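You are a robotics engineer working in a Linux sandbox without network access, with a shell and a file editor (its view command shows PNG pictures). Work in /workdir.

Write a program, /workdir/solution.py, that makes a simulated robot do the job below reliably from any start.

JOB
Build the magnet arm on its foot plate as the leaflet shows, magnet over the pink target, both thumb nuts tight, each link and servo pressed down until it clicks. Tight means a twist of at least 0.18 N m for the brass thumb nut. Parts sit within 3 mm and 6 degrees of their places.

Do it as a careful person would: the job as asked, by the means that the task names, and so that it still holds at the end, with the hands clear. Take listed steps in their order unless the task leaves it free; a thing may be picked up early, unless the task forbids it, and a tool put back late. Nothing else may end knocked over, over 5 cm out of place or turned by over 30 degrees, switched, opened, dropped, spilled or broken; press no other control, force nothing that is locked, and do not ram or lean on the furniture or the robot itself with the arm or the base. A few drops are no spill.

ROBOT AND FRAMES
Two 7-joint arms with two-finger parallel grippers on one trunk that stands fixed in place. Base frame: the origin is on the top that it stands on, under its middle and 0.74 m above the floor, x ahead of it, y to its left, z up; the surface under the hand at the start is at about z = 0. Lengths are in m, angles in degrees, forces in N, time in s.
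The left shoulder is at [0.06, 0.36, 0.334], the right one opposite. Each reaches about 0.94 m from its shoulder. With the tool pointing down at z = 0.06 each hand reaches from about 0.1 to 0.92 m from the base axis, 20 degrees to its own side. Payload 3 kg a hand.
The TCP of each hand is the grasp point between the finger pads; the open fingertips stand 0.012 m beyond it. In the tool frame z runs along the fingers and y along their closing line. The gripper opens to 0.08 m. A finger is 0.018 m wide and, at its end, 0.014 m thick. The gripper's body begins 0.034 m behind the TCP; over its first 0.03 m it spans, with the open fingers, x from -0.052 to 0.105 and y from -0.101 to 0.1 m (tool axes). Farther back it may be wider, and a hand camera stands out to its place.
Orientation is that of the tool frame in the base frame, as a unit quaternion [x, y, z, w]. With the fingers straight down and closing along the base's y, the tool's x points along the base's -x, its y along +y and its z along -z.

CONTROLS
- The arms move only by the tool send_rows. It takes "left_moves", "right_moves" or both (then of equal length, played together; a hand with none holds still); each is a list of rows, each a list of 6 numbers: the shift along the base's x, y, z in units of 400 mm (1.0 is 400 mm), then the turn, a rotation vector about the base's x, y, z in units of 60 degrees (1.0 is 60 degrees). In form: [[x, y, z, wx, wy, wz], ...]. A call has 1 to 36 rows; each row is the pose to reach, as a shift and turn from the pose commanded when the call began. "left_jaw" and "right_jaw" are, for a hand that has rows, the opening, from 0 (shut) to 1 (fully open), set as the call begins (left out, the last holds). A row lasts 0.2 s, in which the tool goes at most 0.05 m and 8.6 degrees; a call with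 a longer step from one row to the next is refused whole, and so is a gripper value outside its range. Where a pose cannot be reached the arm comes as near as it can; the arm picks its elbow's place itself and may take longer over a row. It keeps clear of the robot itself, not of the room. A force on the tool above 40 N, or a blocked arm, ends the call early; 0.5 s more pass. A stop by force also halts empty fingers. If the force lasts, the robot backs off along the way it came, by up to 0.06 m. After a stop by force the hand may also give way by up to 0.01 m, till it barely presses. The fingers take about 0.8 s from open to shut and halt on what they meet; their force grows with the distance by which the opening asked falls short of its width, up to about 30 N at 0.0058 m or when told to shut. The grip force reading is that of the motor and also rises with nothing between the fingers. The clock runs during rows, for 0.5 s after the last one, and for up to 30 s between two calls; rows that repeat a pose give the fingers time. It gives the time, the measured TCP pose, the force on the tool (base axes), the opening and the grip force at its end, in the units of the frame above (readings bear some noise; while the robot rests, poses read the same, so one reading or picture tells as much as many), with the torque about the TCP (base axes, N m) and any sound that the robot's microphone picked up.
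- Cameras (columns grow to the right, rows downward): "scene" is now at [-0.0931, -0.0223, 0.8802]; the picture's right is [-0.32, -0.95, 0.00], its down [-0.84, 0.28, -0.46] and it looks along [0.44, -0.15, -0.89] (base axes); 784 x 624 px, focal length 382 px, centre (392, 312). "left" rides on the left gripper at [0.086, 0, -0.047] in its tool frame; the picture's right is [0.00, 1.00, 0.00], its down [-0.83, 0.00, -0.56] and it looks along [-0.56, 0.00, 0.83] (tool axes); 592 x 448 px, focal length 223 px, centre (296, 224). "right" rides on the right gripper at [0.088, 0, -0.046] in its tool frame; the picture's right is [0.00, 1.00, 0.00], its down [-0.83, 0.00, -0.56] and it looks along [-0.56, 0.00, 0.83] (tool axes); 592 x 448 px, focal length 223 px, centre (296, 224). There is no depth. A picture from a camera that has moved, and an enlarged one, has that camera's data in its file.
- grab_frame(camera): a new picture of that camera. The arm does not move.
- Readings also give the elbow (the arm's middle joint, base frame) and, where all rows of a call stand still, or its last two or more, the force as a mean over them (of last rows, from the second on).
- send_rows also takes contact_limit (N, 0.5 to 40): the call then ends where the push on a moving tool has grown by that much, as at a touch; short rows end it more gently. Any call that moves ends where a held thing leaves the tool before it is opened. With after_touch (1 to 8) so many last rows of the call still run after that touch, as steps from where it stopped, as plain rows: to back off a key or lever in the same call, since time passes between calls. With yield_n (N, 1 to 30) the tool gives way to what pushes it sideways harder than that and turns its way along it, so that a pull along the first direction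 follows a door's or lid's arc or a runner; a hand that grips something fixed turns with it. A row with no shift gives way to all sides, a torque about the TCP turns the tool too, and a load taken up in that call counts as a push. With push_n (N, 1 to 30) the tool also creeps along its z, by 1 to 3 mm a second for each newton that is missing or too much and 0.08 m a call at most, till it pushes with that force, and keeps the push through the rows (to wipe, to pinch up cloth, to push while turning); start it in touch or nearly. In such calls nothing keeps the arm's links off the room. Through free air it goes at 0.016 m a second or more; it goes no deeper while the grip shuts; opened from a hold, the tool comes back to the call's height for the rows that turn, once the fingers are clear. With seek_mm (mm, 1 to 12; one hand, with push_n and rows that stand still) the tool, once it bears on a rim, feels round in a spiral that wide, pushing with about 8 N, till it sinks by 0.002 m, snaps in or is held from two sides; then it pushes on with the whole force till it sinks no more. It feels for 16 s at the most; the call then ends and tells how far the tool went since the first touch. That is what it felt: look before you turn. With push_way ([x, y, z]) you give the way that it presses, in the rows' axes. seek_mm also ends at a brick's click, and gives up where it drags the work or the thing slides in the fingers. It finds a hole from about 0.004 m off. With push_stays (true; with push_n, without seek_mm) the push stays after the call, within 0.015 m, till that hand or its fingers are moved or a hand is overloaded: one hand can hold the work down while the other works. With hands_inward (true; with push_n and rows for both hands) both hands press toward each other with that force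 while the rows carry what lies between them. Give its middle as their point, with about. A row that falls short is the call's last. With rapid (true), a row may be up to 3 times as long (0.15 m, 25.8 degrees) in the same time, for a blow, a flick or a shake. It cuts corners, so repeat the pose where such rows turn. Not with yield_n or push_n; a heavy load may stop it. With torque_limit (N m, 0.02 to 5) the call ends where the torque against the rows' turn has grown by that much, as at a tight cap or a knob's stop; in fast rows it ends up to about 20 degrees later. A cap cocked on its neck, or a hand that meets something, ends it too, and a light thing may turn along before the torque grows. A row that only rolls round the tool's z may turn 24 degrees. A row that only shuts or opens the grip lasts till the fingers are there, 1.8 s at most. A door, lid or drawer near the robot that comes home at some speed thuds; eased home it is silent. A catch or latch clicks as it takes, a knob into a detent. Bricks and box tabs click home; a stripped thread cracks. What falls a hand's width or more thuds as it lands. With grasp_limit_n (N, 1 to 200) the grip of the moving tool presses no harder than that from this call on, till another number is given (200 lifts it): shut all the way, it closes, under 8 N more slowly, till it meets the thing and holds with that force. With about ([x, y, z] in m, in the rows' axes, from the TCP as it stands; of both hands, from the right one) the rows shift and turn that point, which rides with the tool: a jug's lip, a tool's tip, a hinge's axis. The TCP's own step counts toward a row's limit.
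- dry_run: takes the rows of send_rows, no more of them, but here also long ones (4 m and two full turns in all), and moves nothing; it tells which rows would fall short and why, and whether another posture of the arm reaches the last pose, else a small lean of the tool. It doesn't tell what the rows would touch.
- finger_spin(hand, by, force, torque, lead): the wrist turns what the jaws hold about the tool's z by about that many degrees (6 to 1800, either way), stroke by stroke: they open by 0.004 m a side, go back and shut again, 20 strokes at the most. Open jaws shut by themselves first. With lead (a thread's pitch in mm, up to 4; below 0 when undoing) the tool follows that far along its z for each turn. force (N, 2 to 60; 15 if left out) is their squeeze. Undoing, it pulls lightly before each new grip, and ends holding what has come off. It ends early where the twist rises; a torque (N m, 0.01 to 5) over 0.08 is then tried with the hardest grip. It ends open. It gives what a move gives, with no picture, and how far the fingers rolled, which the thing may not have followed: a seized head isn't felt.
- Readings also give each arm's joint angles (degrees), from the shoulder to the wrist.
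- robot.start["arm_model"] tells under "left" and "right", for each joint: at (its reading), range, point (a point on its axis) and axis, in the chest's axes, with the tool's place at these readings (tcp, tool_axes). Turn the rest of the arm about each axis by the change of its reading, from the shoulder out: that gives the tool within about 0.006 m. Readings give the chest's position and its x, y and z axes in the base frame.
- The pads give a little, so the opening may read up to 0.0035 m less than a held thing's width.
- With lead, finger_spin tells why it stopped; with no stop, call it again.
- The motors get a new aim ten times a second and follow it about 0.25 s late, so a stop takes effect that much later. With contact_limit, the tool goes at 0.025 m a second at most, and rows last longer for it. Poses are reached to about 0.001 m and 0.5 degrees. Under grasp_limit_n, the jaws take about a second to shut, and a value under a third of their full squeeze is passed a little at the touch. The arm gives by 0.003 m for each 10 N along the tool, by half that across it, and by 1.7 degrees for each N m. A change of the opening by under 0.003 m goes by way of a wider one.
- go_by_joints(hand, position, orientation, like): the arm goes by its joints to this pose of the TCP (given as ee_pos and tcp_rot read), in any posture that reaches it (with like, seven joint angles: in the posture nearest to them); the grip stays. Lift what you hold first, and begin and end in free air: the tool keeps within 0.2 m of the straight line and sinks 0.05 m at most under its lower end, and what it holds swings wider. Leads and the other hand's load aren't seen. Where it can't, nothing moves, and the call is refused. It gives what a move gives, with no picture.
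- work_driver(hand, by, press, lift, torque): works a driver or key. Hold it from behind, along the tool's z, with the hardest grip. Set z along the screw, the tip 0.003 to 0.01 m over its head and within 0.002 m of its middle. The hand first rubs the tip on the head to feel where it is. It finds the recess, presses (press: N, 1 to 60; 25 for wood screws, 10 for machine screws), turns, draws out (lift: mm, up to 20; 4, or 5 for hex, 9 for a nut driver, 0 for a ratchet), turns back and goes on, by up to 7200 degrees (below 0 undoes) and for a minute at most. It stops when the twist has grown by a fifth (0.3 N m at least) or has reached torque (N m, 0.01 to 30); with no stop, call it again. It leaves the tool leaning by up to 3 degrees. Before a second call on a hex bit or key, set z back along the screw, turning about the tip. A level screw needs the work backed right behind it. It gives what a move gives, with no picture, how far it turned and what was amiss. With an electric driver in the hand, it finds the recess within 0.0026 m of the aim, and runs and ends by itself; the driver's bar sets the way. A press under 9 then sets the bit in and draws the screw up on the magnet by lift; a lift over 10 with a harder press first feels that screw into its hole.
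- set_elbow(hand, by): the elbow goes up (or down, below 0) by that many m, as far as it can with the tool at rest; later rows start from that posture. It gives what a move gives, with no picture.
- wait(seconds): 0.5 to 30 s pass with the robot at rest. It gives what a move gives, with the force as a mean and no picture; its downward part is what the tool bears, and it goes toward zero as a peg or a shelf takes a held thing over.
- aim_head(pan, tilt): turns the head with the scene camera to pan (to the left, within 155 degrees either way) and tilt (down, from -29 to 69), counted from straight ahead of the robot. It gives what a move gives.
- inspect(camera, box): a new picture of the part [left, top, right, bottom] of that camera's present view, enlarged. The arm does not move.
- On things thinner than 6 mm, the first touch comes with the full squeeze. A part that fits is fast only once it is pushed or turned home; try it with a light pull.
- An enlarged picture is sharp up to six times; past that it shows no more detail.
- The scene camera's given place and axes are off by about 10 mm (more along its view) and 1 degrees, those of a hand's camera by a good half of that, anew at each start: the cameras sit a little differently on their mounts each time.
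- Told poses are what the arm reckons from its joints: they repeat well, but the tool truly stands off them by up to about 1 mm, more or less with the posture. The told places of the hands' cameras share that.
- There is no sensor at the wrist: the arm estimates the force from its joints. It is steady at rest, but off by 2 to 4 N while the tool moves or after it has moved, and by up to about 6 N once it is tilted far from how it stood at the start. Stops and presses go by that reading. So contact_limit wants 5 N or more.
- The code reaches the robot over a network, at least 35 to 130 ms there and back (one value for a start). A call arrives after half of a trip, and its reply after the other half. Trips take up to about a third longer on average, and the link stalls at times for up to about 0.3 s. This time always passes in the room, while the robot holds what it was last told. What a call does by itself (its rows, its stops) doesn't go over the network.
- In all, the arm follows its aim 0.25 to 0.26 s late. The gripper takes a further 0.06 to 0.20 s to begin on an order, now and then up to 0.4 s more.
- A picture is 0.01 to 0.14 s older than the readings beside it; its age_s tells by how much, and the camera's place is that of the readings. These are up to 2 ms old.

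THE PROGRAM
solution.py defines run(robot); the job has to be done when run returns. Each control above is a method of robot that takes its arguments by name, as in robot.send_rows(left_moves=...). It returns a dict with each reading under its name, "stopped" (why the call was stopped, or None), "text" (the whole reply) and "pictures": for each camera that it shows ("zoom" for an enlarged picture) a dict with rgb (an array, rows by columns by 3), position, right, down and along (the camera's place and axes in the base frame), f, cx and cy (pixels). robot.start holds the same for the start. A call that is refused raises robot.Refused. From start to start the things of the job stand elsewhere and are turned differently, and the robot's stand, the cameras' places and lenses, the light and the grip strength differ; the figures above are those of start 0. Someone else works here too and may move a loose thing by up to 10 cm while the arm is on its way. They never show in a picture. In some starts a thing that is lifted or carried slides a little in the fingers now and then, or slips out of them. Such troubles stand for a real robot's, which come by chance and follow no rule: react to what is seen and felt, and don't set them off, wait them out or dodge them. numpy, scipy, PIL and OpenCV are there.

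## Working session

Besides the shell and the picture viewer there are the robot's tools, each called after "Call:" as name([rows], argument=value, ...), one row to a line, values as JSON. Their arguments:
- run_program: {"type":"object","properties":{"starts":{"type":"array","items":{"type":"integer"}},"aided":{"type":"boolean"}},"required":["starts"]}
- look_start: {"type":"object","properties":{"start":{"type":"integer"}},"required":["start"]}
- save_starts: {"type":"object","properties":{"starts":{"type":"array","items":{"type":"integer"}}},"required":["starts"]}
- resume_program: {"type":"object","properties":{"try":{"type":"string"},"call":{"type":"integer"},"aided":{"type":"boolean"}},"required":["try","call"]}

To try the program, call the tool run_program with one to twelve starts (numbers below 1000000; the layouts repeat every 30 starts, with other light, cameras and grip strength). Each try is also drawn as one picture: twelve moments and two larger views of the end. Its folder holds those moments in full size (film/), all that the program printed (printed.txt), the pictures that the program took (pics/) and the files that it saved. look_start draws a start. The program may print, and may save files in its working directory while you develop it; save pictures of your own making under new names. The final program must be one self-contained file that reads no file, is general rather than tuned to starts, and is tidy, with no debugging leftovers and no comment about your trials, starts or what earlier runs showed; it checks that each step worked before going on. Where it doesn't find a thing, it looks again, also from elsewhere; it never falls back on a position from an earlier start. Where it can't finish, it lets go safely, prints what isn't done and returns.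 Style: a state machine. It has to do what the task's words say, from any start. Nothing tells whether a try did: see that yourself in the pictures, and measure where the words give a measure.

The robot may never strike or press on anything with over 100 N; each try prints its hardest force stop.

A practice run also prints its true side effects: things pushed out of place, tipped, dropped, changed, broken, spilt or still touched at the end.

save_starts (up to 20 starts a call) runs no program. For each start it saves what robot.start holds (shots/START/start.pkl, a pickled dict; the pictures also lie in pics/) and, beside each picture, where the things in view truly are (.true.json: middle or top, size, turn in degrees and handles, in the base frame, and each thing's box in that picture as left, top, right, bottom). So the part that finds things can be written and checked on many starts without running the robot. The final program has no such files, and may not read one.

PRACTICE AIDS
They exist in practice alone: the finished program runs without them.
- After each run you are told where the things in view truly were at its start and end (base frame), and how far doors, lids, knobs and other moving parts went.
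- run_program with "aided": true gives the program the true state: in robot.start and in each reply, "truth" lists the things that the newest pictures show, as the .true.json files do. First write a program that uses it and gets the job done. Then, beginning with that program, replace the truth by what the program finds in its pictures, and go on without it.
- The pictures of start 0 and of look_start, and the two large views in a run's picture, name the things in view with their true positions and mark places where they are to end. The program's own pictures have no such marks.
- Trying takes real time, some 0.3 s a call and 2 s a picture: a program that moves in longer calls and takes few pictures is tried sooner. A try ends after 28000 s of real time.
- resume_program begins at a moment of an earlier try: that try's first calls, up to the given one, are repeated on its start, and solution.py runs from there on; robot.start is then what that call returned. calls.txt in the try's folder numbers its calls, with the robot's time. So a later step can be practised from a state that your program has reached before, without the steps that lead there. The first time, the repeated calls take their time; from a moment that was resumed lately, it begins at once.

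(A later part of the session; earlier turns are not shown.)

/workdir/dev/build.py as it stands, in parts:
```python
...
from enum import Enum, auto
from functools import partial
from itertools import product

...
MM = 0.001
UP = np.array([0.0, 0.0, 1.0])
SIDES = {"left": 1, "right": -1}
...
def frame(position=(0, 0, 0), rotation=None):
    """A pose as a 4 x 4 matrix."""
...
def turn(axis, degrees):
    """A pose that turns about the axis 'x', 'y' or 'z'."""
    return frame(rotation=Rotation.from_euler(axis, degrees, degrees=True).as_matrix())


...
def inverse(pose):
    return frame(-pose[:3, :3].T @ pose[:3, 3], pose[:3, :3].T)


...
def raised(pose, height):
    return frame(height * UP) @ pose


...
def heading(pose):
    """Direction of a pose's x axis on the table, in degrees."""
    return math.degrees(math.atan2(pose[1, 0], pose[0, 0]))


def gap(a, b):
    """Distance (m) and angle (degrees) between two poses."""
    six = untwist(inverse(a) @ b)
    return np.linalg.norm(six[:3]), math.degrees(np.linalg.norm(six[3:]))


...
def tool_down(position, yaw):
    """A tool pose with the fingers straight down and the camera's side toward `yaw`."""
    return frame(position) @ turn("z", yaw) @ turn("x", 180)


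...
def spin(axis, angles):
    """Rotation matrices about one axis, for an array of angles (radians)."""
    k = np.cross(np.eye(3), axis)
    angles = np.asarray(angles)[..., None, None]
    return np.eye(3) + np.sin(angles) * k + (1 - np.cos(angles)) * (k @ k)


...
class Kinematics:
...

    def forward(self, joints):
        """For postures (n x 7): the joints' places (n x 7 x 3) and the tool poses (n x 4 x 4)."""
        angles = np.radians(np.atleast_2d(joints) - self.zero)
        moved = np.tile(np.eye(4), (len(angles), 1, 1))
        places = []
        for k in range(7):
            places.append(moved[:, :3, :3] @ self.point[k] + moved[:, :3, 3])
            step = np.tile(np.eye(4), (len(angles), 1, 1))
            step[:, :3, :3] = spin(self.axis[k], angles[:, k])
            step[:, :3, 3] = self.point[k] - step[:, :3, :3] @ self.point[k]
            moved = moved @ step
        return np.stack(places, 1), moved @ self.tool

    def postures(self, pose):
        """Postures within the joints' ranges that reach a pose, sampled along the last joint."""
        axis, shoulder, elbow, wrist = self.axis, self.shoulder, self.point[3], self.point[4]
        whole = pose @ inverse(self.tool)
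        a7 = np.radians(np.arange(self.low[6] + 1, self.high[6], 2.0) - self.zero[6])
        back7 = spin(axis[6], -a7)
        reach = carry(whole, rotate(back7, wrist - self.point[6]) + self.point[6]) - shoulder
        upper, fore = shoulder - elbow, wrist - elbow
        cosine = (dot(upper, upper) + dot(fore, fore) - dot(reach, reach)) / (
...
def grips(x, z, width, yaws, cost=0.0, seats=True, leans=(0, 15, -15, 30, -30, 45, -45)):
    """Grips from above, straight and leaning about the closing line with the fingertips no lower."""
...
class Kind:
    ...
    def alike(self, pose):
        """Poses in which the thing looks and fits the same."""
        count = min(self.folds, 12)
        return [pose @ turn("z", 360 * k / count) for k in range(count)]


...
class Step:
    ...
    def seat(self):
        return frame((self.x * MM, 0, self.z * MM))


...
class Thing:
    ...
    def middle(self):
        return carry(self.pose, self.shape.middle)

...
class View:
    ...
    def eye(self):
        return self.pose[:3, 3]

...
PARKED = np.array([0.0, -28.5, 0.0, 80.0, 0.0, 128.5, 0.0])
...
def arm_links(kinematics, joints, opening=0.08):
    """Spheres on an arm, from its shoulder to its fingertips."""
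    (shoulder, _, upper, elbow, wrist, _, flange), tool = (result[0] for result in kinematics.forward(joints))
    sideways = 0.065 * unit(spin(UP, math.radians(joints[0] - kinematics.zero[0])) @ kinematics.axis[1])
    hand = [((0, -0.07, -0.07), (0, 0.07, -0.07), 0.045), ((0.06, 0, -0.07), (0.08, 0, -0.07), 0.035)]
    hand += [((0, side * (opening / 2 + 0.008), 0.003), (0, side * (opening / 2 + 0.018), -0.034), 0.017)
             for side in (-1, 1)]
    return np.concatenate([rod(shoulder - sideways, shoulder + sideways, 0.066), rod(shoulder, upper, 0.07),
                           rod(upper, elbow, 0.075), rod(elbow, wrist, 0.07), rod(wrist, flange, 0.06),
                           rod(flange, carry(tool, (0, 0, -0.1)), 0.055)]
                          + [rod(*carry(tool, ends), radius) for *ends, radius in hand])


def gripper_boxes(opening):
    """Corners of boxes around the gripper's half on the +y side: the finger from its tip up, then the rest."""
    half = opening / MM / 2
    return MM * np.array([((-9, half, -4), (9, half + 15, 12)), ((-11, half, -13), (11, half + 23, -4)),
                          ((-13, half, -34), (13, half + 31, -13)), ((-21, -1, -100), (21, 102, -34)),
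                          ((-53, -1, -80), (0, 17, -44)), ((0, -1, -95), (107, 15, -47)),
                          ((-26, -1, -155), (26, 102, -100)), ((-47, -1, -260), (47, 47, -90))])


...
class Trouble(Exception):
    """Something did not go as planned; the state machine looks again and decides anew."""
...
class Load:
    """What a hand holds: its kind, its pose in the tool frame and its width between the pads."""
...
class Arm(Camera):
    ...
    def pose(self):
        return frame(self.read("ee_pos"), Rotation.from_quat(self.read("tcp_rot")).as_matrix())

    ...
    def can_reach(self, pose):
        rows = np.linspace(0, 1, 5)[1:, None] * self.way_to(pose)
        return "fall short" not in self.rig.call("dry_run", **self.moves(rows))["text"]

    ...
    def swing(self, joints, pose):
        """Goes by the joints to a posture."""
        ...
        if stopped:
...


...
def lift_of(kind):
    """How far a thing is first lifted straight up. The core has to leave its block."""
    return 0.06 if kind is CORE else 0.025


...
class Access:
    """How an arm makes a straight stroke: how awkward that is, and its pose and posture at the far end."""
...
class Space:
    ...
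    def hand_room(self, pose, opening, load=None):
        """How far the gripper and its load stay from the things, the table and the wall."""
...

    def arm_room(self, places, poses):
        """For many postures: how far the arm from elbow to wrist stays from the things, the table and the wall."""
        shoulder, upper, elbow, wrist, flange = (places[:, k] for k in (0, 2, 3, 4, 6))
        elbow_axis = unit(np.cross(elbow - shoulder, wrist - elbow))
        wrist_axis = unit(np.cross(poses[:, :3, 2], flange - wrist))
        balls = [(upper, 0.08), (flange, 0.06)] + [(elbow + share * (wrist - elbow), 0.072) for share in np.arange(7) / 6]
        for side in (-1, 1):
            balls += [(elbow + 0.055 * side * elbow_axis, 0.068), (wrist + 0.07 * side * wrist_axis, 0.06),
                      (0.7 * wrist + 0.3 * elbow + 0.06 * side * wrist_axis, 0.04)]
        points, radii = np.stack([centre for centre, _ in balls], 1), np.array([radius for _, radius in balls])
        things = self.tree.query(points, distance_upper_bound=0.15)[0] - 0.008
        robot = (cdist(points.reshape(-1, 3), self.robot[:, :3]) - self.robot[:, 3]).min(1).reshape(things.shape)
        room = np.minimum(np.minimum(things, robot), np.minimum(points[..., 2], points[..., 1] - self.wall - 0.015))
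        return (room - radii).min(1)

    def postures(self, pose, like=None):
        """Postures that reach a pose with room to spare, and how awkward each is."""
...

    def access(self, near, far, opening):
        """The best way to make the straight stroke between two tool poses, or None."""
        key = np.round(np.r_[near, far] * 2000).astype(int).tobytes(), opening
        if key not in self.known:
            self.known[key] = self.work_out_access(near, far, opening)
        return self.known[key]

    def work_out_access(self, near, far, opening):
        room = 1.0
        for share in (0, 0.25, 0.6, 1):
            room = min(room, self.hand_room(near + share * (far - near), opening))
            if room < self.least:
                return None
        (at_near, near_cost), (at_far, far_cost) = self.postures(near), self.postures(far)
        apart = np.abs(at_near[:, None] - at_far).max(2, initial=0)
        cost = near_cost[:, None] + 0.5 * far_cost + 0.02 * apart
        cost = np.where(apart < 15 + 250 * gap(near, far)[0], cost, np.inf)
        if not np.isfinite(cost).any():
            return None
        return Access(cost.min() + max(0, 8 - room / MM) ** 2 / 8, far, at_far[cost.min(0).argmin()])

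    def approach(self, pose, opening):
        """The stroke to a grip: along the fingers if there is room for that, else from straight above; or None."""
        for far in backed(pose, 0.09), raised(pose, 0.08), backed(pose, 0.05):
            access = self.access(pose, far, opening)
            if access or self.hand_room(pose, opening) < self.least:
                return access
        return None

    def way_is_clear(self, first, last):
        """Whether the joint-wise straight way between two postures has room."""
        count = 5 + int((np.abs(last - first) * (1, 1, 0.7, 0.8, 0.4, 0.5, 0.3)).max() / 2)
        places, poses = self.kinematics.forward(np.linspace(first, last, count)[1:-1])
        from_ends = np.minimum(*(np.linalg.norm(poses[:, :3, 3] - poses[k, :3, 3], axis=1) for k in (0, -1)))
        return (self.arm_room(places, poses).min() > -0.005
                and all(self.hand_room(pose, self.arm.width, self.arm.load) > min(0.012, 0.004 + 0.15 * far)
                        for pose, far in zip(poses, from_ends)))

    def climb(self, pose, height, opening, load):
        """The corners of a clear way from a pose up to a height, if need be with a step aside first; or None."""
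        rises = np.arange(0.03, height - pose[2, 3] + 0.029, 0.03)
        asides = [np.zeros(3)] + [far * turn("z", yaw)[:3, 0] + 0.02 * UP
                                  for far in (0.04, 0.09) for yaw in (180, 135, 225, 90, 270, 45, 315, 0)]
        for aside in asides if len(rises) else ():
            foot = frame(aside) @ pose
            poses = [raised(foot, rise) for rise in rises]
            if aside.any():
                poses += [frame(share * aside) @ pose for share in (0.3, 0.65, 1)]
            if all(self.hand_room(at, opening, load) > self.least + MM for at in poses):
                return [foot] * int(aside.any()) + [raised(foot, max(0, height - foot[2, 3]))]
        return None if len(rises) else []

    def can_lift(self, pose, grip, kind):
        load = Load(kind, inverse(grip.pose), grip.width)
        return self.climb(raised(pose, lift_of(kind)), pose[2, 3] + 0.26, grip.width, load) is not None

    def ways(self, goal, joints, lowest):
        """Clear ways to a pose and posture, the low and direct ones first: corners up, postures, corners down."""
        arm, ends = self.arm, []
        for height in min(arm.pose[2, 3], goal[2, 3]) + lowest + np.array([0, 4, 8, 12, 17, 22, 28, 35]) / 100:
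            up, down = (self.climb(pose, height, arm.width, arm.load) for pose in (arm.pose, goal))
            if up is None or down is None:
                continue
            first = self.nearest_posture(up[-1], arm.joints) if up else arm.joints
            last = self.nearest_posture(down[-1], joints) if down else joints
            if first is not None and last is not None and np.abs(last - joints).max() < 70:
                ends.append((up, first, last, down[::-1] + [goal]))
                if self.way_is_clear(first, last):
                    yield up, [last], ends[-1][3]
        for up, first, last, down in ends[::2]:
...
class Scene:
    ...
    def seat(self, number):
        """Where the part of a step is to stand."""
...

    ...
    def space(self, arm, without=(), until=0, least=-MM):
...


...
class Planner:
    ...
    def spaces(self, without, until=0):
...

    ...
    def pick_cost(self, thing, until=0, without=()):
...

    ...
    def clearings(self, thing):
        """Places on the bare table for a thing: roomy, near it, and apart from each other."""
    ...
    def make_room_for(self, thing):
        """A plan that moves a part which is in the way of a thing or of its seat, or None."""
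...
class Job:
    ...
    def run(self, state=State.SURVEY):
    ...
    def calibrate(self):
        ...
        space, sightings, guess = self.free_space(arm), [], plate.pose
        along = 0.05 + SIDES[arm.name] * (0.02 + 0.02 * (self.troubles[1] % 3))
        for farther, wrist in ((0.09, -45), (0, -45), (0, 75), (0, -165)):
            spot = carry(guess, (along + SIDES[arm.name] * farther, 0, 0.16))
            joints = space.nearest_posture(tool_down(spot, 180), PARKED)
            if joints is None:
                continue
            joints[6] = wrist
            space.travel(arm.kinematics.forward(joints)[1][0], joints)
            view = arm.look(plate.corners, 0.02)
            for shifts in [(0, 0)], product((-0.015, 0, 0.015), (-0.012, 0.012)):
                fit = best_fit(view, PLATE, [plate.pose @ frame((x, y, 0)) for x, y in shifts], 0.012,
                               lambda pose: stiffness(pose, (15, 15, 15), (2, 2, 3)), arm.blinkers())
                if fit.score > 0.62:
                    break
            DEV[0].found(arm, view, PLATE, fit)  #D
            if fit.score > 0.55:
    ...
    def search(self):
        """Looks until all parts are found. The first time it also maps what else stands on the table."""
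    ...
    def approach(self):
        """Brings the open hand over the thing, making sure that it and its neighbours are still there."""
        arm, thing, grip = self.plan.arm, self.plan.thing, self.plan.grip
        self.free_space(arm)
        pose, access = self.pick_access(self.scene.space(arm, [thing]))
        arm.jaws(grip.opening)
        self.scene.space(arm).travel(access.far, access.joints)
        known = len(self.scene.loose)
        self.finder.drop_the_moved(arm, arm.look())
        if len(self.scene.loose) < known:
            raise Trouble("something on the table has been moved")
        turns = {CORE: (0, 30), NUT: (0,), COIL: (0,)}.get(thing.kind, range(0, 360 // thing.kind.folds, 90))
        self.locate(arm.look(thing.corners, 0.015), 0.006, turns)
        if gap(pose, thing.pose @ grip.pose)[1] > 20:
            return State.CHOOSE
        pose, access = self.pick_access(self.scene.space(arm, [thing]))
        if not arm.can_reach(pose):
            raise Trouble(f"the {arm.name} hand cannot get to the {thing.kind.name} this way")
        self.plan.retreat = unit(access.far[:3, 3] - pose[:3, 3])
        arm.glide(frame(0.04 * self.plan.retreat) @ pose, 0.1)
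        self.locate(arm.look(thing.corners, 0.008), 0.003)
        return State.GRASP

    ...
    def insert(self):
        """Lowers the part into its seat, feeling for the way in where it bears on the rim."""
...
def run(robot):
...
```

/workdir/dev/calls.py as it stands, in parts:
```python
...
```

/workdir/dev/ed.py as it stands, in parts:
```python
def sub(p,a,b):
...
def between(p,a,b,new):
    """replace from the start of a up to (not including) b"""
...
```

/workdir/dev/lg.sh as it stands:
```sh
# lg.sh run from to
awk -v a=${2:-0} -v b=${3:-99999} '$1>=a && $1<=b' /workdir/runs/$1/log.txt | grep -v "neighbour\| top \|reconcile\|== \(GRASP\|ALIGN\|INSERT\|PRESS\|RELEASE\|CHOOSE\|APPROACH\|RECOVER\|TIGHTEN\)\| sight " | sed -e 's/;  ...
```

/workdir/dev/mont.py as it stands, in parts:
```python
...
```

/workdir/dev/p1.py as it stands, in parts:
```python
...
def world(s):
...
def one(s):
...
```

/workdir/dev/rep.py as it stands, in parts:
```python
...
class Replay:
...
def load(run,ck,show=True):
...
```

```bash
cd /workdir/dev; export OMP_NUM_THREADS=1 OPENBLAS_NUM_THREADS=1; sh lg.sh 024_start32 128 145 200;  sh lg.sh 024_start32 210 221 200; ls ../runs/024_start32/ck | grep ^220; cat > q3.py <<'E'
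from q1 import *
j=load('024_start32','220_CHOOSE',False); sc=j.scene
th=[t for t in sc.loose if t.kind is NUT][0]; print(th.pose[:3,3],[(t.kind.name,t.middle.round(2).tolist()) for t in sc.loose]); print('pick',j.planner.pick_cost(th),len(sc.clutter), sc.clutter[np.linalg.norm(sc.clutter[:,:2]-th.middle[:2],axis=1)<.12].round(2))
sp=j.planner.spaces([th],0)
for g in NUT.grips:
    T=th.pose@g.pose; r=[round(s.hand_room(T,g.opening)*1000) for s in sp]
    if max(r)>-4: print(round(heading(T)),round(math.degrees(math.asin(g.pose[2,0]))),r,[len(s.postures(T)[0]) for s in sp],[(lambda a:a and round(a.cost))(s.approach(T,g.opening)) for s in sp],[s.can_lift(T,g,NUT) for s in sp])
print(j.planner.clearings(th))
for n in (3,): 
  seats=NUT.alike(sc.seat(3)); s=j.planner.spaces([th],3)[0]; print([round(s.hand_room(x@NUT.grips[0].pose,.034)*1000,1) for x in seats])
t=time.time(); print(j.planner.make_room_for(th),time.time()-t)
E
python -B q3.py
```

```text
128 181s shut off [0.125,-0.825,-0.489] 0.6deg F [-2.,-0.9,-0.4] T [-0.1,-0.32,0.05] w 25.0 0.026
135 189s fit left nut 0.83 n234 x8.9 tilt 0.1 err [1.6,-0.7,0.2] yaw 14.8 moved [0.4,0.9,-0.5,0.3,2.2,0.1]
135 189s == SET_DOWN 
137 192s send_rows {contact_limit: 6} row 5 (left hand): TOUCH
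137 192s set off [-0.086,0.168,0.479] 0.5deg F [0.1,0.,0.9] T [-0.04,-0.02,0.07] w 24.5
140 195s fit left nut 0.79 n338 x9.2 tilt 0.2 err [2.2,-0.7,0.] yaw 14.7
140 195s PLAN nut left grip 0 yaw 0 lean 0 cost 2.5 from [0.18,-0.13] to [0.354,0.073,0.049]
144 203s fit left nut 0.79 n325 x7.6 tilt 0.1 err [2.2,-0.1,0.3] yaw 14.7
212 312s send_rows {torque_limit: 0.22} row 10 (left hand): the torque grew by the amount asked; the commanded pose is now the measured one
212 312s stroke off [-0.3,0.8,-0.674] 0.6deg F [0.4,2.1,0.1] T [-0.14,-0.15,0.02] w 24.7 139 [18.9,13.7,21.6,152.5,-17.2,15.8,-87.1]
217 320s send_rows {torque_limit: 0.22} row 9 (left hand): the torque grew by the amount asked; the commanded pose is now the measured one
217 320s tight off [0.,0.,0.] 0.0deg F [-0.6,1.4,-0.4] T [-0.13,0.01,-0.1] w 24.7
220 322s fit left nut 0.83 n323 x9.4 tilt 0.2 err [2.3,-0.5,0.6] yaw 8.0 moved [0.2,-0.2,0.7,3.3,-0.,-0.]
220 322s TROUBLE no hand can bring the nut to its seat
220 322s == SEARCH 
220 322s TROUBLE no hand can bring the nut to its seat
220 322s == SEARCH 
220 322s TROUBLE no hand can bring the nut to its seat
220_CHOOSE.z
220_RECOVER.z
220_SEARCH.z
[ 0.1   0.06 -0.  ] [('yellow link', [0.43, -0.08, 0.02]), ('red link', [0.25, -0.02, 0.05]), ('shoulder servo', [0.24, 0.22, 0.03]), ('grey turntable', [0.33, 0.29, 0.01]), ('red magnet coil', [0.23, 0.29, 0.03]), ('blue magnet bracket', [0.31, -0.21, 0.01]), ('elbow servo', [0.19, -0.3, 0.02]), ('wood block', [0.33, -0.37, 0.03]), ('steel magnet core', [0.33, -0.37, 0.05]), ('brass thumb nut', [0.1, 0.06, 0.01])]
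pick 10.487358327322129 7666 [[-0.01  0.05  0.01  0.01]
 [-0.01  0.05  0.02  0.01]
 [-0.01  0.05  0.03  0.01]
 [-0.01  0.05  0.05  0.01]
 [-0.01  0.05  0.06  0.01]
 [-0.01  0.05  0.07  0.01]
 [-0.01  0.05  0.08  0.01]
 [-0.01  0.05  0.09  0.01]
 [-0.01  0.05  0.11  0.01]
 [-0.01  0.05  0.12  0.01]]
0 -20 [12, 12] [74, 76] [7, 4] [True, True]
30 -20 [12, 12] [80, 69] [10, 3] [True, True]
60 -20 [11, 11] [78, 52] [11, 3] [True, True]
90 -20 [2, 2] [31, 25] [21, 13] [True, True]
180 20 [1, 1] [74, 76] [13, 11] [True, True]
-90 20 [2, 2] [39, 25] [21, 13] [True, True]
150 40 [0, 0] [70, 57] [None, None] [True, True]
180 40 [8, 8] [79, 38] [4, 5] [True, True]
-150 40 [1, 1] [62, 61] [16, 10] [True, True]
-120 40 [0, 0] [41, 55] [None, None] [True, True]
-90 40 [6, 6] [0, 42] [None, None] [True, True]
[array([0.18, 0.09, 0.  ]), array([ 0.16, -0.13,  0.  ]), array([ 0.16, -0.19,  0.  ]), array([0.14, 0.13, 0.  ]), array([ 0.14, -0.07,  0.  ]), array([0.16, 0.03, 0.  ]), array([ 0.22, -0.45,  0.  ]), array([0.14, 0.19, 0.  ]), array([ 0.48, -0.39,  0.  ]), array([ 0.46, -0.45,  0.  ]), array([ 0.42, -0.49,  0.  ]), array([0.42, 0.19, 0.  ])]
[np.float64(-11.4), np.float64(3.6), np.float64(3.5), np.float64(1.4), np.float64(3.5), np.float64(3.6), np.float64(-11.4), np.float64(3.6), np.float64(3.5), np.float64(1.4), np.float64(3.5), np.float64(3.6)]
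None 0.3317220211029053
```

```bash
cd /workdir/dev; export OMP_NUM_THREADS=1 OPENBLAS_NUM_THREADS=1; sh lg.sh 024_start40 122 150 200; python -B calls.py 024_start40 129 134 | cut -c1-200; python -B - <<'E'
from rep import *
R=Replay('/workdir/runs/024_start40',0); print([l for l in R.rec[133][3]['text'].splitlines() if not l.startswith(('right','chest','head'))])
E
grep -h "moved" ../runs/024_*/log.txt ../runs/019_*/log.txt | grep -v "foot plate" | python -c "
import sys,re
for l in sys.stdin:
    m=[float(x) for x in re.search(r'moved \[(.*?)\]',l).group(1).split(',')]; s=float(re.search(r'score (\S+)',l).group(1))
    if max(map(abs,m[:3]))>3 or max(map(abs,m[3:]))>45 or s<.5: print(re.sub(r' at \[.*?\]','',l.strip())[:170])
"
```

```text
125 194s fit left nut 0.76 n330 x7.5 tilt 0.3 err [0.719,-0.771,0.287] yaw -13.0
128 196s fit left nut 0.81 n326 x10.0 tilt 0.4 err [0.48,-0.894,0.413] yaw -13.0
130 199s down off [-0.932,0.341,0.487] 0.2deg F [2.1,-1.3,1.1] T [0.01,0.19,-0.07] w 37.2
131 200s shut off [-0.932,0.141,0.387] 0.3deg F [2.8,-1.9,0.5] T [0.14,0.28,0.02] w 24.8 0.026
133 204s go_by_joints {hand: left} stopped (left hand): the held thing left the tool; the commanded pose is now the measured one
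133 204s TROUBLE the nut slipped out of the left hand
135 206s == SEARCH 
140 211s PLAN nut right grip 0 yaw 0 lean 0 cost 4.3 from [0.425,0.161] to [0.355,0.073,0.049]
145 219s fit right nut 0.78 n327 x7.7 tilt 0.1 err [1.,-1.,0.4] yaw 5.0
148 221s fit right nut 0.80 n322 x10.3 tilt 0.4 err [1.,-1.1,0.5] yaw 5.0
150 224s down off [-0.388,-0.123,-0.816] 0.4deg F [0.7,0.3,1.] T [0.08,0.21,0.06] w 36.8
129 send_ l 1x[-0.2,-0.9,-7.6,0.1,-0.5,-0.1] -> [0.431,0.177,0.05][ 23 16 3 152 -5 12 -120]
130 send_ l 7x[-0.6,0.2,-31.9,0.2,0.,0.1] -> [0.429,0.177,0.018][ 26 22 0 151 -3 7 -122]
131 send_ l 1x[0.,0.,0.,0.,0.,0.] -> [0.429,0.177,0.018][ 26 22 0 151 -3 7 -121]
132 send_ l 3x[0.,0.,25.,0.,0.,0.] -> [0.429,0.177,0.043][ 26 17 0 152 -3 11 -121]
133 go_by l [0.355,0.073,0.126] like [ 53 1 -8 154 0 25 -46] -> [0.373,0.09,0.113][ 45 4 -4 154 -1 22 -59]
134 send_ l 1x[0.,0.,0.,0.,0.,0.] -> [0.373,0.091,0.112][ 45 4 -4 154 -1 22 -59]
['clock: 203.6', 'left_ee_pos: [0.3734, 0.0904, 0.1125]', 'left_tcp_rot: [0.77, 0.639, 0.004, 0.0]', 'left_ft_force: [0.8, 0.0, 0.4]', 'left_wrist_torque: [-0.04, 0.09, -0.04]', 'left_grip_width: 0.0', 'left_gripper_force: 22.8', 'left_joint angles: [45.0, 3.9, -4.2, 153.9, -0.6, 22.2, -59.1]', 'left_elbow: [0.1369, 0.2909, 0.644]', 'stopped (left hand): the held thing left the tool; the commanded pose is now the measured one']
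429 598s  fit right yellow link score 0.31 n994 px/mm 2.9 -89.3 tilt 0.5 err [53.7,129.4,157.9] yaw -13.3 truetilt 65 moved [-0.6,-1.6,4.8,0.8,-8.9,9.1]
450 624s  fit left yellow link score 0.10 n930 px/mm 3.1 -89.4 tilt 0.1 err [55.5,128.1,152.4] yaw -13.4 truetilt 65 moved [-0.3,-0.6,0.,0.2,0.9,7.6]
452 625s  fit left yellow link score 0.10 n916 px/mm 3.2 -91.2 tilt 0.1 err [57.2,128.8,153.5] yaw -15.2 truetilt 65 moved [-0.9,1.1,1.1,-1.6,-1.9,-24.2]
455 627s  fit left yellow link score 0.09 n935 px/mm 3.1 -92.3 tilt 0.2 err [56.7,127.1,151.8] yaw -16.3 truetilt 65 moved [0.7,0.5,-0.6,-0.7,-2.7,-42.1]
519 706s  fit right blue magnet bracket score 0.21 n626 px/mm 5.2 -90.0 tilt 0.2 err [2.,59.8,208.1] yaw 0.0 truetilt 72 moved [3.5,1.6,5.3,-0.2,-4.2,1.8]
300 452s  fit right shoulder servo score 0.39 n469 px/mm 3.5 -89.6 tilt 0.8 err [0.2,1.2,13.3] yaw 0.4 moved [1.2,-0.1,-1.6,3.7,-11.4,-4.7]
303 455s  fit right shoulder servo score 0.31 n467 px/mm 5.1 -90.7 tilt 1.3 err [0.4,0.7,13.3] yaw -0.7 truetilt 1 moved [0.4,-0.6,-0.8,-16.1,-12.5,13.6]
306 458s  fit right shoulder servo score 0.42 n469 px/mm 3.4 -90.4 tilt 0.8 err [0.6,1.6,13.2] yaw -0.4 truetilt 1 moved [-0.5,0.,0.1,-4.2,10.8,5.3]
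309 461s  fit right shoulder servo score 0.33 n467 px/mm 5.2 -90.6 tilt 1.2 err [0.5,0.4,15.3] yaw -1.6 moved [1.2,-0.7,-2.3,-12.9,-13.7,12.7]
312 464s  fit right shoulder servo score 0.33 n467 px/mm 3.5 -89.5 tilt 0.9 err [-0.5,-0.3,15.3] yaw -0.5 moved [2.1,0.4,-1.9,10.8,-11.7,-4.5]
315 469s  fit right shoulder servo score 0.38 n468 px/mm 4.9 57.9 tilt 0.9 err [-1.3,-0.6,12.] yaw -1.1 truetilt 1 moved [-0.1,-0.3,0.5,-5.,9.4,10.4]
109 157s  fit right brass thumb nut score 0.89 n235 px/mm 10.3 119.8 tilt 0.3 err [-0.4,0.7,1.2] yaw 14.8 truetilt 1 moved [-0.4,-0.1,4.2,-2.6,-2.4,-0.]
124 330s  fit right brass thumb nut score 0.81 n324 px/mm 9.4 -96.4 tilt 0.4 err [-0.323,0.369,0.236] yaw 9.6 moved [0.,0.4,0.7,-5.3,-4.4,-111.9]
184 566s  fit left brass thumb nut score 0.83 n329 px/mm 8.7 -95.7 tilt 0.3 err [0.718,0.765,0.407] yaw 0.3 moved [-0.3,0.3,0.7,-0.,6.,-100.5]Traceback (most recent call last):
  File "<string>", line 4, in <module>
    m=[float(x) for x in re.search(r'moved \[(.*?)\]',l).group(1).split(',')]; s=float(re.search(r'score (\S+)',l).group(1))
                         ^^^^^^^^^^^^^^^^^^^^^^^^^^^^^^^^^^^^^
AttributeError: 'NoneType' object has no attribute 'group'
```

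```bash
cd /workdir; cp -r src /tmp/src_024; cat > /tmp/e.py <<'E'
import sys; sys.path.insert(0,'/workdir/dev')
from ed import *
sub('a_geometry.py','from functools import partial\nfrom itertools import product','from functools import cached_property, partial\nfrom itertools import islice, product')
between('b_kinematics.py','    def forward(self, joints):','    def postures(self, pose):','''    def chain(self, joints):
        """For postures (n x 7): the joints' places and axes (n x 7 x 3), and the tool poses (n x 4 x 4)."""
        angles = np.radians(np.atleast_2d(joints) - self.zero)
        moved = np.tile(np.eye(4), (len(angles), 1, 1))
        places, axes = [], []
        for k in range(7):
            places.append(moved[:, :3, :3] @ self.point[k] + moved[:, :3, 3])
            axes.append(moved[:, :3, :3] @ self.axis[k])
            step = np.tile(np.eye(4), (len(angles), 1, 1))
            step[:, :3, :3] = spin(self.axis[k], angles[:, k])
            step[:, :3, 3] = self.point[k] - step[:, :3, :3] @ self.point[k]
            moved = moved @ step
        return np.stack(places, 1), np.stack(axes, 1), moved @ self.tool

    def pose(self, joints):
        return self.chain(joints)[2][0]

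    def glide(self, joints, pose):
        """The postures that the least joint motion leads to when the tool goes straight to a pose,
        and which of them get there."""
        joints = np.atleast_2d(joints)
        for steps_left in (3, 2, 1, 1, 1):
            places, axes, tools = self.chain(joints)
            slopes = np.concatenate([np.cross(axes, tools[:, None, :3, 3] - places), axes], 2)
            turns = Rotation.from_matrix(pose[:3, :3] @ tools[:, :3, :3].transpose(0, 2, 1)).as_rotvec()
            error = np.c_[pose[:3, 3] - tools[:, :3, 3], turns]
            normal = slopes.transpose(0, 2, 1) @ slopes + 1e-5 * np.eye(6)
            joints = joints + np.degrees(slopes @ np.linalg.solve(normal, error[..., None]))[..., 0] / steps_left
        return joints, np.linalg.norm(error, axis=1) < 0.003

''')
between('f_body.py','''    (shoulder, _, upper, elbow, wrist, _, flange), tool''','''    hand = [((0, -0.07''','''    (shoulder, _, upper, elbow, wrist, _, flange), axes, tool = (result[0] for result in kinematics.chain(joints))
    sideways = 0.065 * axes[1]
''')
sub('f_body.py','''def gripper_boxes(opening):''','''def forearm_balls(places, axes):
    """For many postures: the centres of balls on the arm from above the elbow to the flange, and their radii."""
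    upper, elbow, wrist, flange = (places[:, k] for k in (2, 3, 4, 6))
    balls = [(upper, 0.08), (flange, 0.06)] + [(elbow + share * (wrist - elbow), 0.072) for share in np.arange(7) / 6]
    for side in (-1, 1):
        balls += [(elbow + 0.055 * side * axes[:, 3], 0.068), (wrist + 0.07 * side * axes[:, 5], 0.06),
                  (0.7 * wrist + 0.3 * elbow + 0.06 * side * axes[:, 5], 0.04)]
    return np.stack([centre for centre, _ in balls], 1), np.array([radius for _, radius in balls])


def gripper_boxes(opening):''')
between('h_space.py','    def arm_room(self, places, poses):','    def access(self, near, far, opening):','''    def arm_room(self, joints):
        """For many postures: how far the arm from elbow to wrist stays from the things, the table and the wall."""
        points, radii = forearm_balls(*self.kinematics.chain(joints)[:2])
        things = self.tree.query(points, distance_upper_bound=0.15)[0] - 0.008
        robot = (cdist(points.reshape(-1, 3), self.robot[:, :3]) - self.robot[:, 3]).min(1).reshape(things.shape)
        room = np.minimum(np.minimum(things, robot), np.minimum(points[..., 2], points[..., 1] - self.wall - 0.015))
        return (room - radii).min(1)

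    def strain(self, joints):
        """How near postures are to the ends of their joints' ranges, or how twisted; infinite if out of range."""
        margin = np.minimum(joints - self.kinematics.low, self.kinematics.high - joints)
        cost = (np.maximum(0, 12 - margin) ** 2).sum(1) / 12 + np.maximum(0, 50 - joints[:, 3]) / 2
        cost += np.abs(joints[:, [0, 2, 4]]) @ (0.01, 0.03, 0.04) + np.maximum(0, np.abs(joints[:, 4]) - 90) / 10
        return np.where(margin.min(1) > 2, cost, np.inf)

    def awkwardness(self, joints):
        """The strain of postures with what their lack of room adds; infinite where they cannot be taken."""
        room, elbow_height = self.arm_room(joints), self.kinematics.chain(joints)[0][:, 3, 2]
        cost = self.strain(joints) + 30 * np.maximum(0, 0.45 - elbow_height) + 400 * np.maximum(0, 0.02 - room)
        return np.where(room > 0, cost, np.inf)

    def postures(self, pose, like=None):
        """The postures that reach a pose with room to spare, the best first, and how awkward each is."""
        joints = self.kinematics.postures(pose)
        extra = np.zeros(len(joints)) if like is None else 0.15 * np.abs(joints - like).max(1)
        wanted = np.argsort(self.strain(joints) + extra)[:80]
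        cost = self.awkwardness(joints[wanted]) + extra[wanted] if len(wanted) else extra
        order = np.argsort(cost)[:np.isfinite(cost).sum()]
        return joints[wanted][order], cost[order]

    def nearest_posture(self, pose, like):
        return next(iter(self.postures(pose, like)[0]), None)

    def can_glide(self, pose):
        """Whether the arm has room at the end of a straight stroke from where it is."""
        return self.arm_room(self.kinematics.glide(self.arm.joints, pose)[0])[0] > -3 * MM

''')
between('h_space.py','''        (at_near, near_cost), (at_far, far_cost)''','''    def approach(self''','''        at_near, cost = (found[:48:2] for found in self.postures(near))
        if not len(at_near):
            return None
        at_far, arrived = self.kinematics.glide(at_near, far)
        cost = np.where(arrived, cost + 0.5 * self.awkwardness(at_far), np.inf)
        cost += np.maximum(0, np.abs(at_far - at_near).max(1) - 15) / 4
        if not np.isfinite(cost).any():
            return None
        return Access(cost.min() + max(0, 8 - room / MM) ** 2 / 8, far, at_far[cost.argmin()])

''')
between('h_space.py','    def way_is_clear(self, first, last):',None,'''    def way_is_clear(self, first, last):
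        """Whether the joint-wise straight way between two postures has room, the more the farther from its ends."""
        count = 5 + int((np.abs(last - first) * (1, 1, 0.7, 0.8, 0.4, 0.5, 0.3)).max() / 2)
        joints = np.linspace(first, last, count)[1:-1]
        poses = self.kinematics.chain(joints)[2]
        from_ends = np.minimum(*(np.linalg.norm(poses[:, :3, 3] - poses[k, :3, 3], axis=1) for k in (0, -1)))
        wanted = np.minimum(0.02, 0.003 + 0.2 * from_ends)
        return (self.arm_room(joints) > wanted - 0.012).all() and all(
            self.hand_room(poses[k], self.arm.width, self.arm.load) > wanted[k] for k in np.argsort(-from_ends))

    def climb(self, pose, height, opening, load):
        """The corners of a clear way from a pose up by some height, if need be with a step aside first; or None."""
        asides = [far * turn("z", yaw)[:3, 0] + 0.02 * UP
                  for far in (0.04, 0.09) for yaw in (180, 135, 225, 90, 270, 45, 315, 0)]
        for aside in [np.zeros(3), -0.05 * pose[:3, 2]] + asides:
            foot = frame(aside) @ pose
            poses = [raised(foot, rise) for rise in np.linspace(0, height, 2 + int(height / 0.03))[1:]]
            if aside.any():
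                poses += [frame(share * aside) @ pose for share in (0.3, 0.65, 1)]
            if all(self.hand_room(at, opening, load) > self.least + MM for at in poses):
                return [foot] * int(aside.any()) + [raised(foot, height)]
        return None

    def can_lift(self, pose, grip, kind):
        load = Load(kind, inverse(grip.pose), grip.width)
        return self.climb(raised(pose, lift_of(kind)), 0.22, grip.width, load) is not None

    def exits(self, pose, joints):
        """Clear straight ways up from a pose and posture, ever higher: their corners and their last postures."""
        found = [([pose], joints)]
        for height in (0.04, 0.08, 0.12, 0.17, 0.22, 0.28, 0.35):
            corners = self.climb(pose, height, self.arm.width, self.arm.load)
            if not corners:
                break
            top, arrived = self.kinematics.glide(found[-1][1], corners[-1])
            if not arrived[0] or self.awkwardness(top)[0] == np.inf or np.abs(top - joints).max() > 60:
                break
            found.append(([pose] + corners, top[0]))
        return found

    def ways(self, goal, joints):
        """Clear ways to a pose and posture, the low and direct ones first: corners up, postures, corners down."""
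        ups, downs = self.exits(self.arm.pose, self.arm.joints), self.exits(goal, joints)
        for (up, first), (down, last) in sorted(product(ups, downs), key=lambda pair: sum(
                corners[-1][2, 3] ** 2 + 0.004 * len(corners) for corners, _ in pair)):
            if self.way_is_clear(first, last):
                yield up[1:], [last], down[::-1]
        middle = (self.arm.joints + joints) / 2
        for z, x, y in product((0.25, 0.37, 0.5), (0.38, 0.27), (0.15, -0.05, 0.33)):
            place = (x, y * SIDES[self.arm.name], z)
            via = self.nearest_posture(tool_down(place, heading(self.kinematics.pose(middle))), middle)
            if via is not None:
                up = next((way for way in ups if self.way_is_clear(way[1], via)), None)
                down = up and next((way for way in downs if self.way_is_clear(via, way[1])), None)
                if down:
                    yield up[0][1:], [via, down[1]], down[0][::-1]

    def follow(self, up, postures, down):
        """Goes along a way, and tells False if the arm has left it so far that it has to be planned anew."""
        arm = self.arm
        for pose in up:
            arm.glide(pose)
        for last in postures:
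            if not self.way_is_clear(arm.joints, last):
                return False
            hops = np.linspace(arm.joints, last, 1 + math.ceil(max(np.abs(last - arm.joints)[:6].max(), 1) / 45))[1:]
            poses = self.kinematics.chain(hops)[2]
            if last is postures[-1]:
                poses[-1] = down[0]
            for hop, pose in zip(hops, poses):
                arm.swing(hop, pose)
        for pose in down[1:]:
            arm.glide(pose)
        return True

    def travel(self, goal, joints):
        """Takes the hand to a pose and posture: up, across by the joints, and down, all clear of the things."""
        arm, passed_over = self.arm, 0
        if gap(arm.pose, goal)[0] < 0.02 and np.abs(arm.joints - joints).max() < 15:
            return arm.glide(goal, 0.1)
        for attempt in range(7):
            way = next(islice(self.ways(goal, joints), passed_over, None), None)
            if not way:
                break
            try:
                if self.follow(*way):
                    return None
            except Refusal:
                passed_over += 1 + attempt
        raise Trouble(f"there is no clear way for the {arm.name} arm")

    def park(self):
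        if not self.arm.parked:
            self.travel(self.kinematics.pose(PARKED), PARKED)


''')
sub('l_job.py','arm.kinematics.forward(joints)[1][0]','arm.kinematics.pose(joints)')
sub('l_job.py','''        if not arm.can_reach(pose):''','''        if not (self.scene.space(arm, [thing]).can_glide(pose) and arm.can_reach(pose)):''')
E
python /tmp/e.py; cd dev; sh mk.sh; grep -n "forward" build.py; export OMP_NUM_THREADS=1 OPENBLAS_NUM_THREADS=1; cat > q4.py <<'E'
from p1 import *
import cProfile
j,R=world(1); sc=j.scene
cProfile.run("print(one(1))",'/tmp/prof')
import pstats; pstats.Stats('/tmp/prof').sort_stats('cumtime').print_stats(22)
E
python -B q4.py | cut -c1-250 | grep -v "^$" | tail -27
```

```text
Wed Dec 23 15:04:31 2026    /tmp/prof
         17224097 function calls (17217241 primitive calls) in 33.064 seconds
   Ordered by: cumulative time
   List reduced from 362 to 22 due to restriction <22>
   ncalls  tottime  percall  cumtime  percall filename:lineno(function)
        1    0.000    0.000   33.065   33.065 {built-in method builtins.exec}
        1    0.000    0.000   33.064   33.064 <string>:1(<module>)
        1    0.002    0.002   33.064   33.064 /workdir/dev/p1.py:36(one)
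       13    0.000    0.000   24.084    1.853 /workdir/dev/build.py:1877(choose)
       13    0.000    0.000   24.084    1.853 /workdir/dev/build.py:1704(next_plan)
     2361    0.024    0.000   20.874    0.009 /workdir/dev/build.py:1107(access)
     2025    0.056    0.000   20.765    0.010 /workdir/dev/build.py:1114(work_out_access)
      430    0.012    0.000   17.698    0.041 /workdir/dev/build.py:1607(picks)
       13    0.001    0.000   15.563    1.197 /workdir/dev/build.py:1692(rescue)
     1381    0.009    0.000   15.550    0.011 /workdir/dev/build.py:1130(approach)
       73    0.002    0.000   13.433    0.184 /workdir/dev/build.py:1619(pick_cost)
    14490    3.680    0.000   11.675    0.001 /workdir/dev/build.py:1053(hand_room)
       17    0.004    0.000   10.215    0.601 /workdir/dev/build.py:1625(transfer)
    10975    1.769    0.000    8.765    0.001 /workdir/dev/build.py:143(chain)
     1007    0.033    0.000    8.683    0.009 /workdir/dev/build.py:1091(postures)
2410/2328    0.001    0.000    7.798    0.003 {built-in method builtins.next}
       15    0.000    0.000    7.480    0.499 /workdir/dev/build.py:1636(install)
     1216    0.697    0.001    7.108    0.006 /workdir/dev/build.py:160(glide)
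     2191    0.041    0.000    6.824    0.003 /workdir/dev/build.py:1085(awkwardness)
    92323    1.526    0.000    6.784    0.000 /workdir/dev/build.py:106(spin)
       34    0.001    0.000    6.164    0.181 /workdir/dev/build.py:1213(travel)
```

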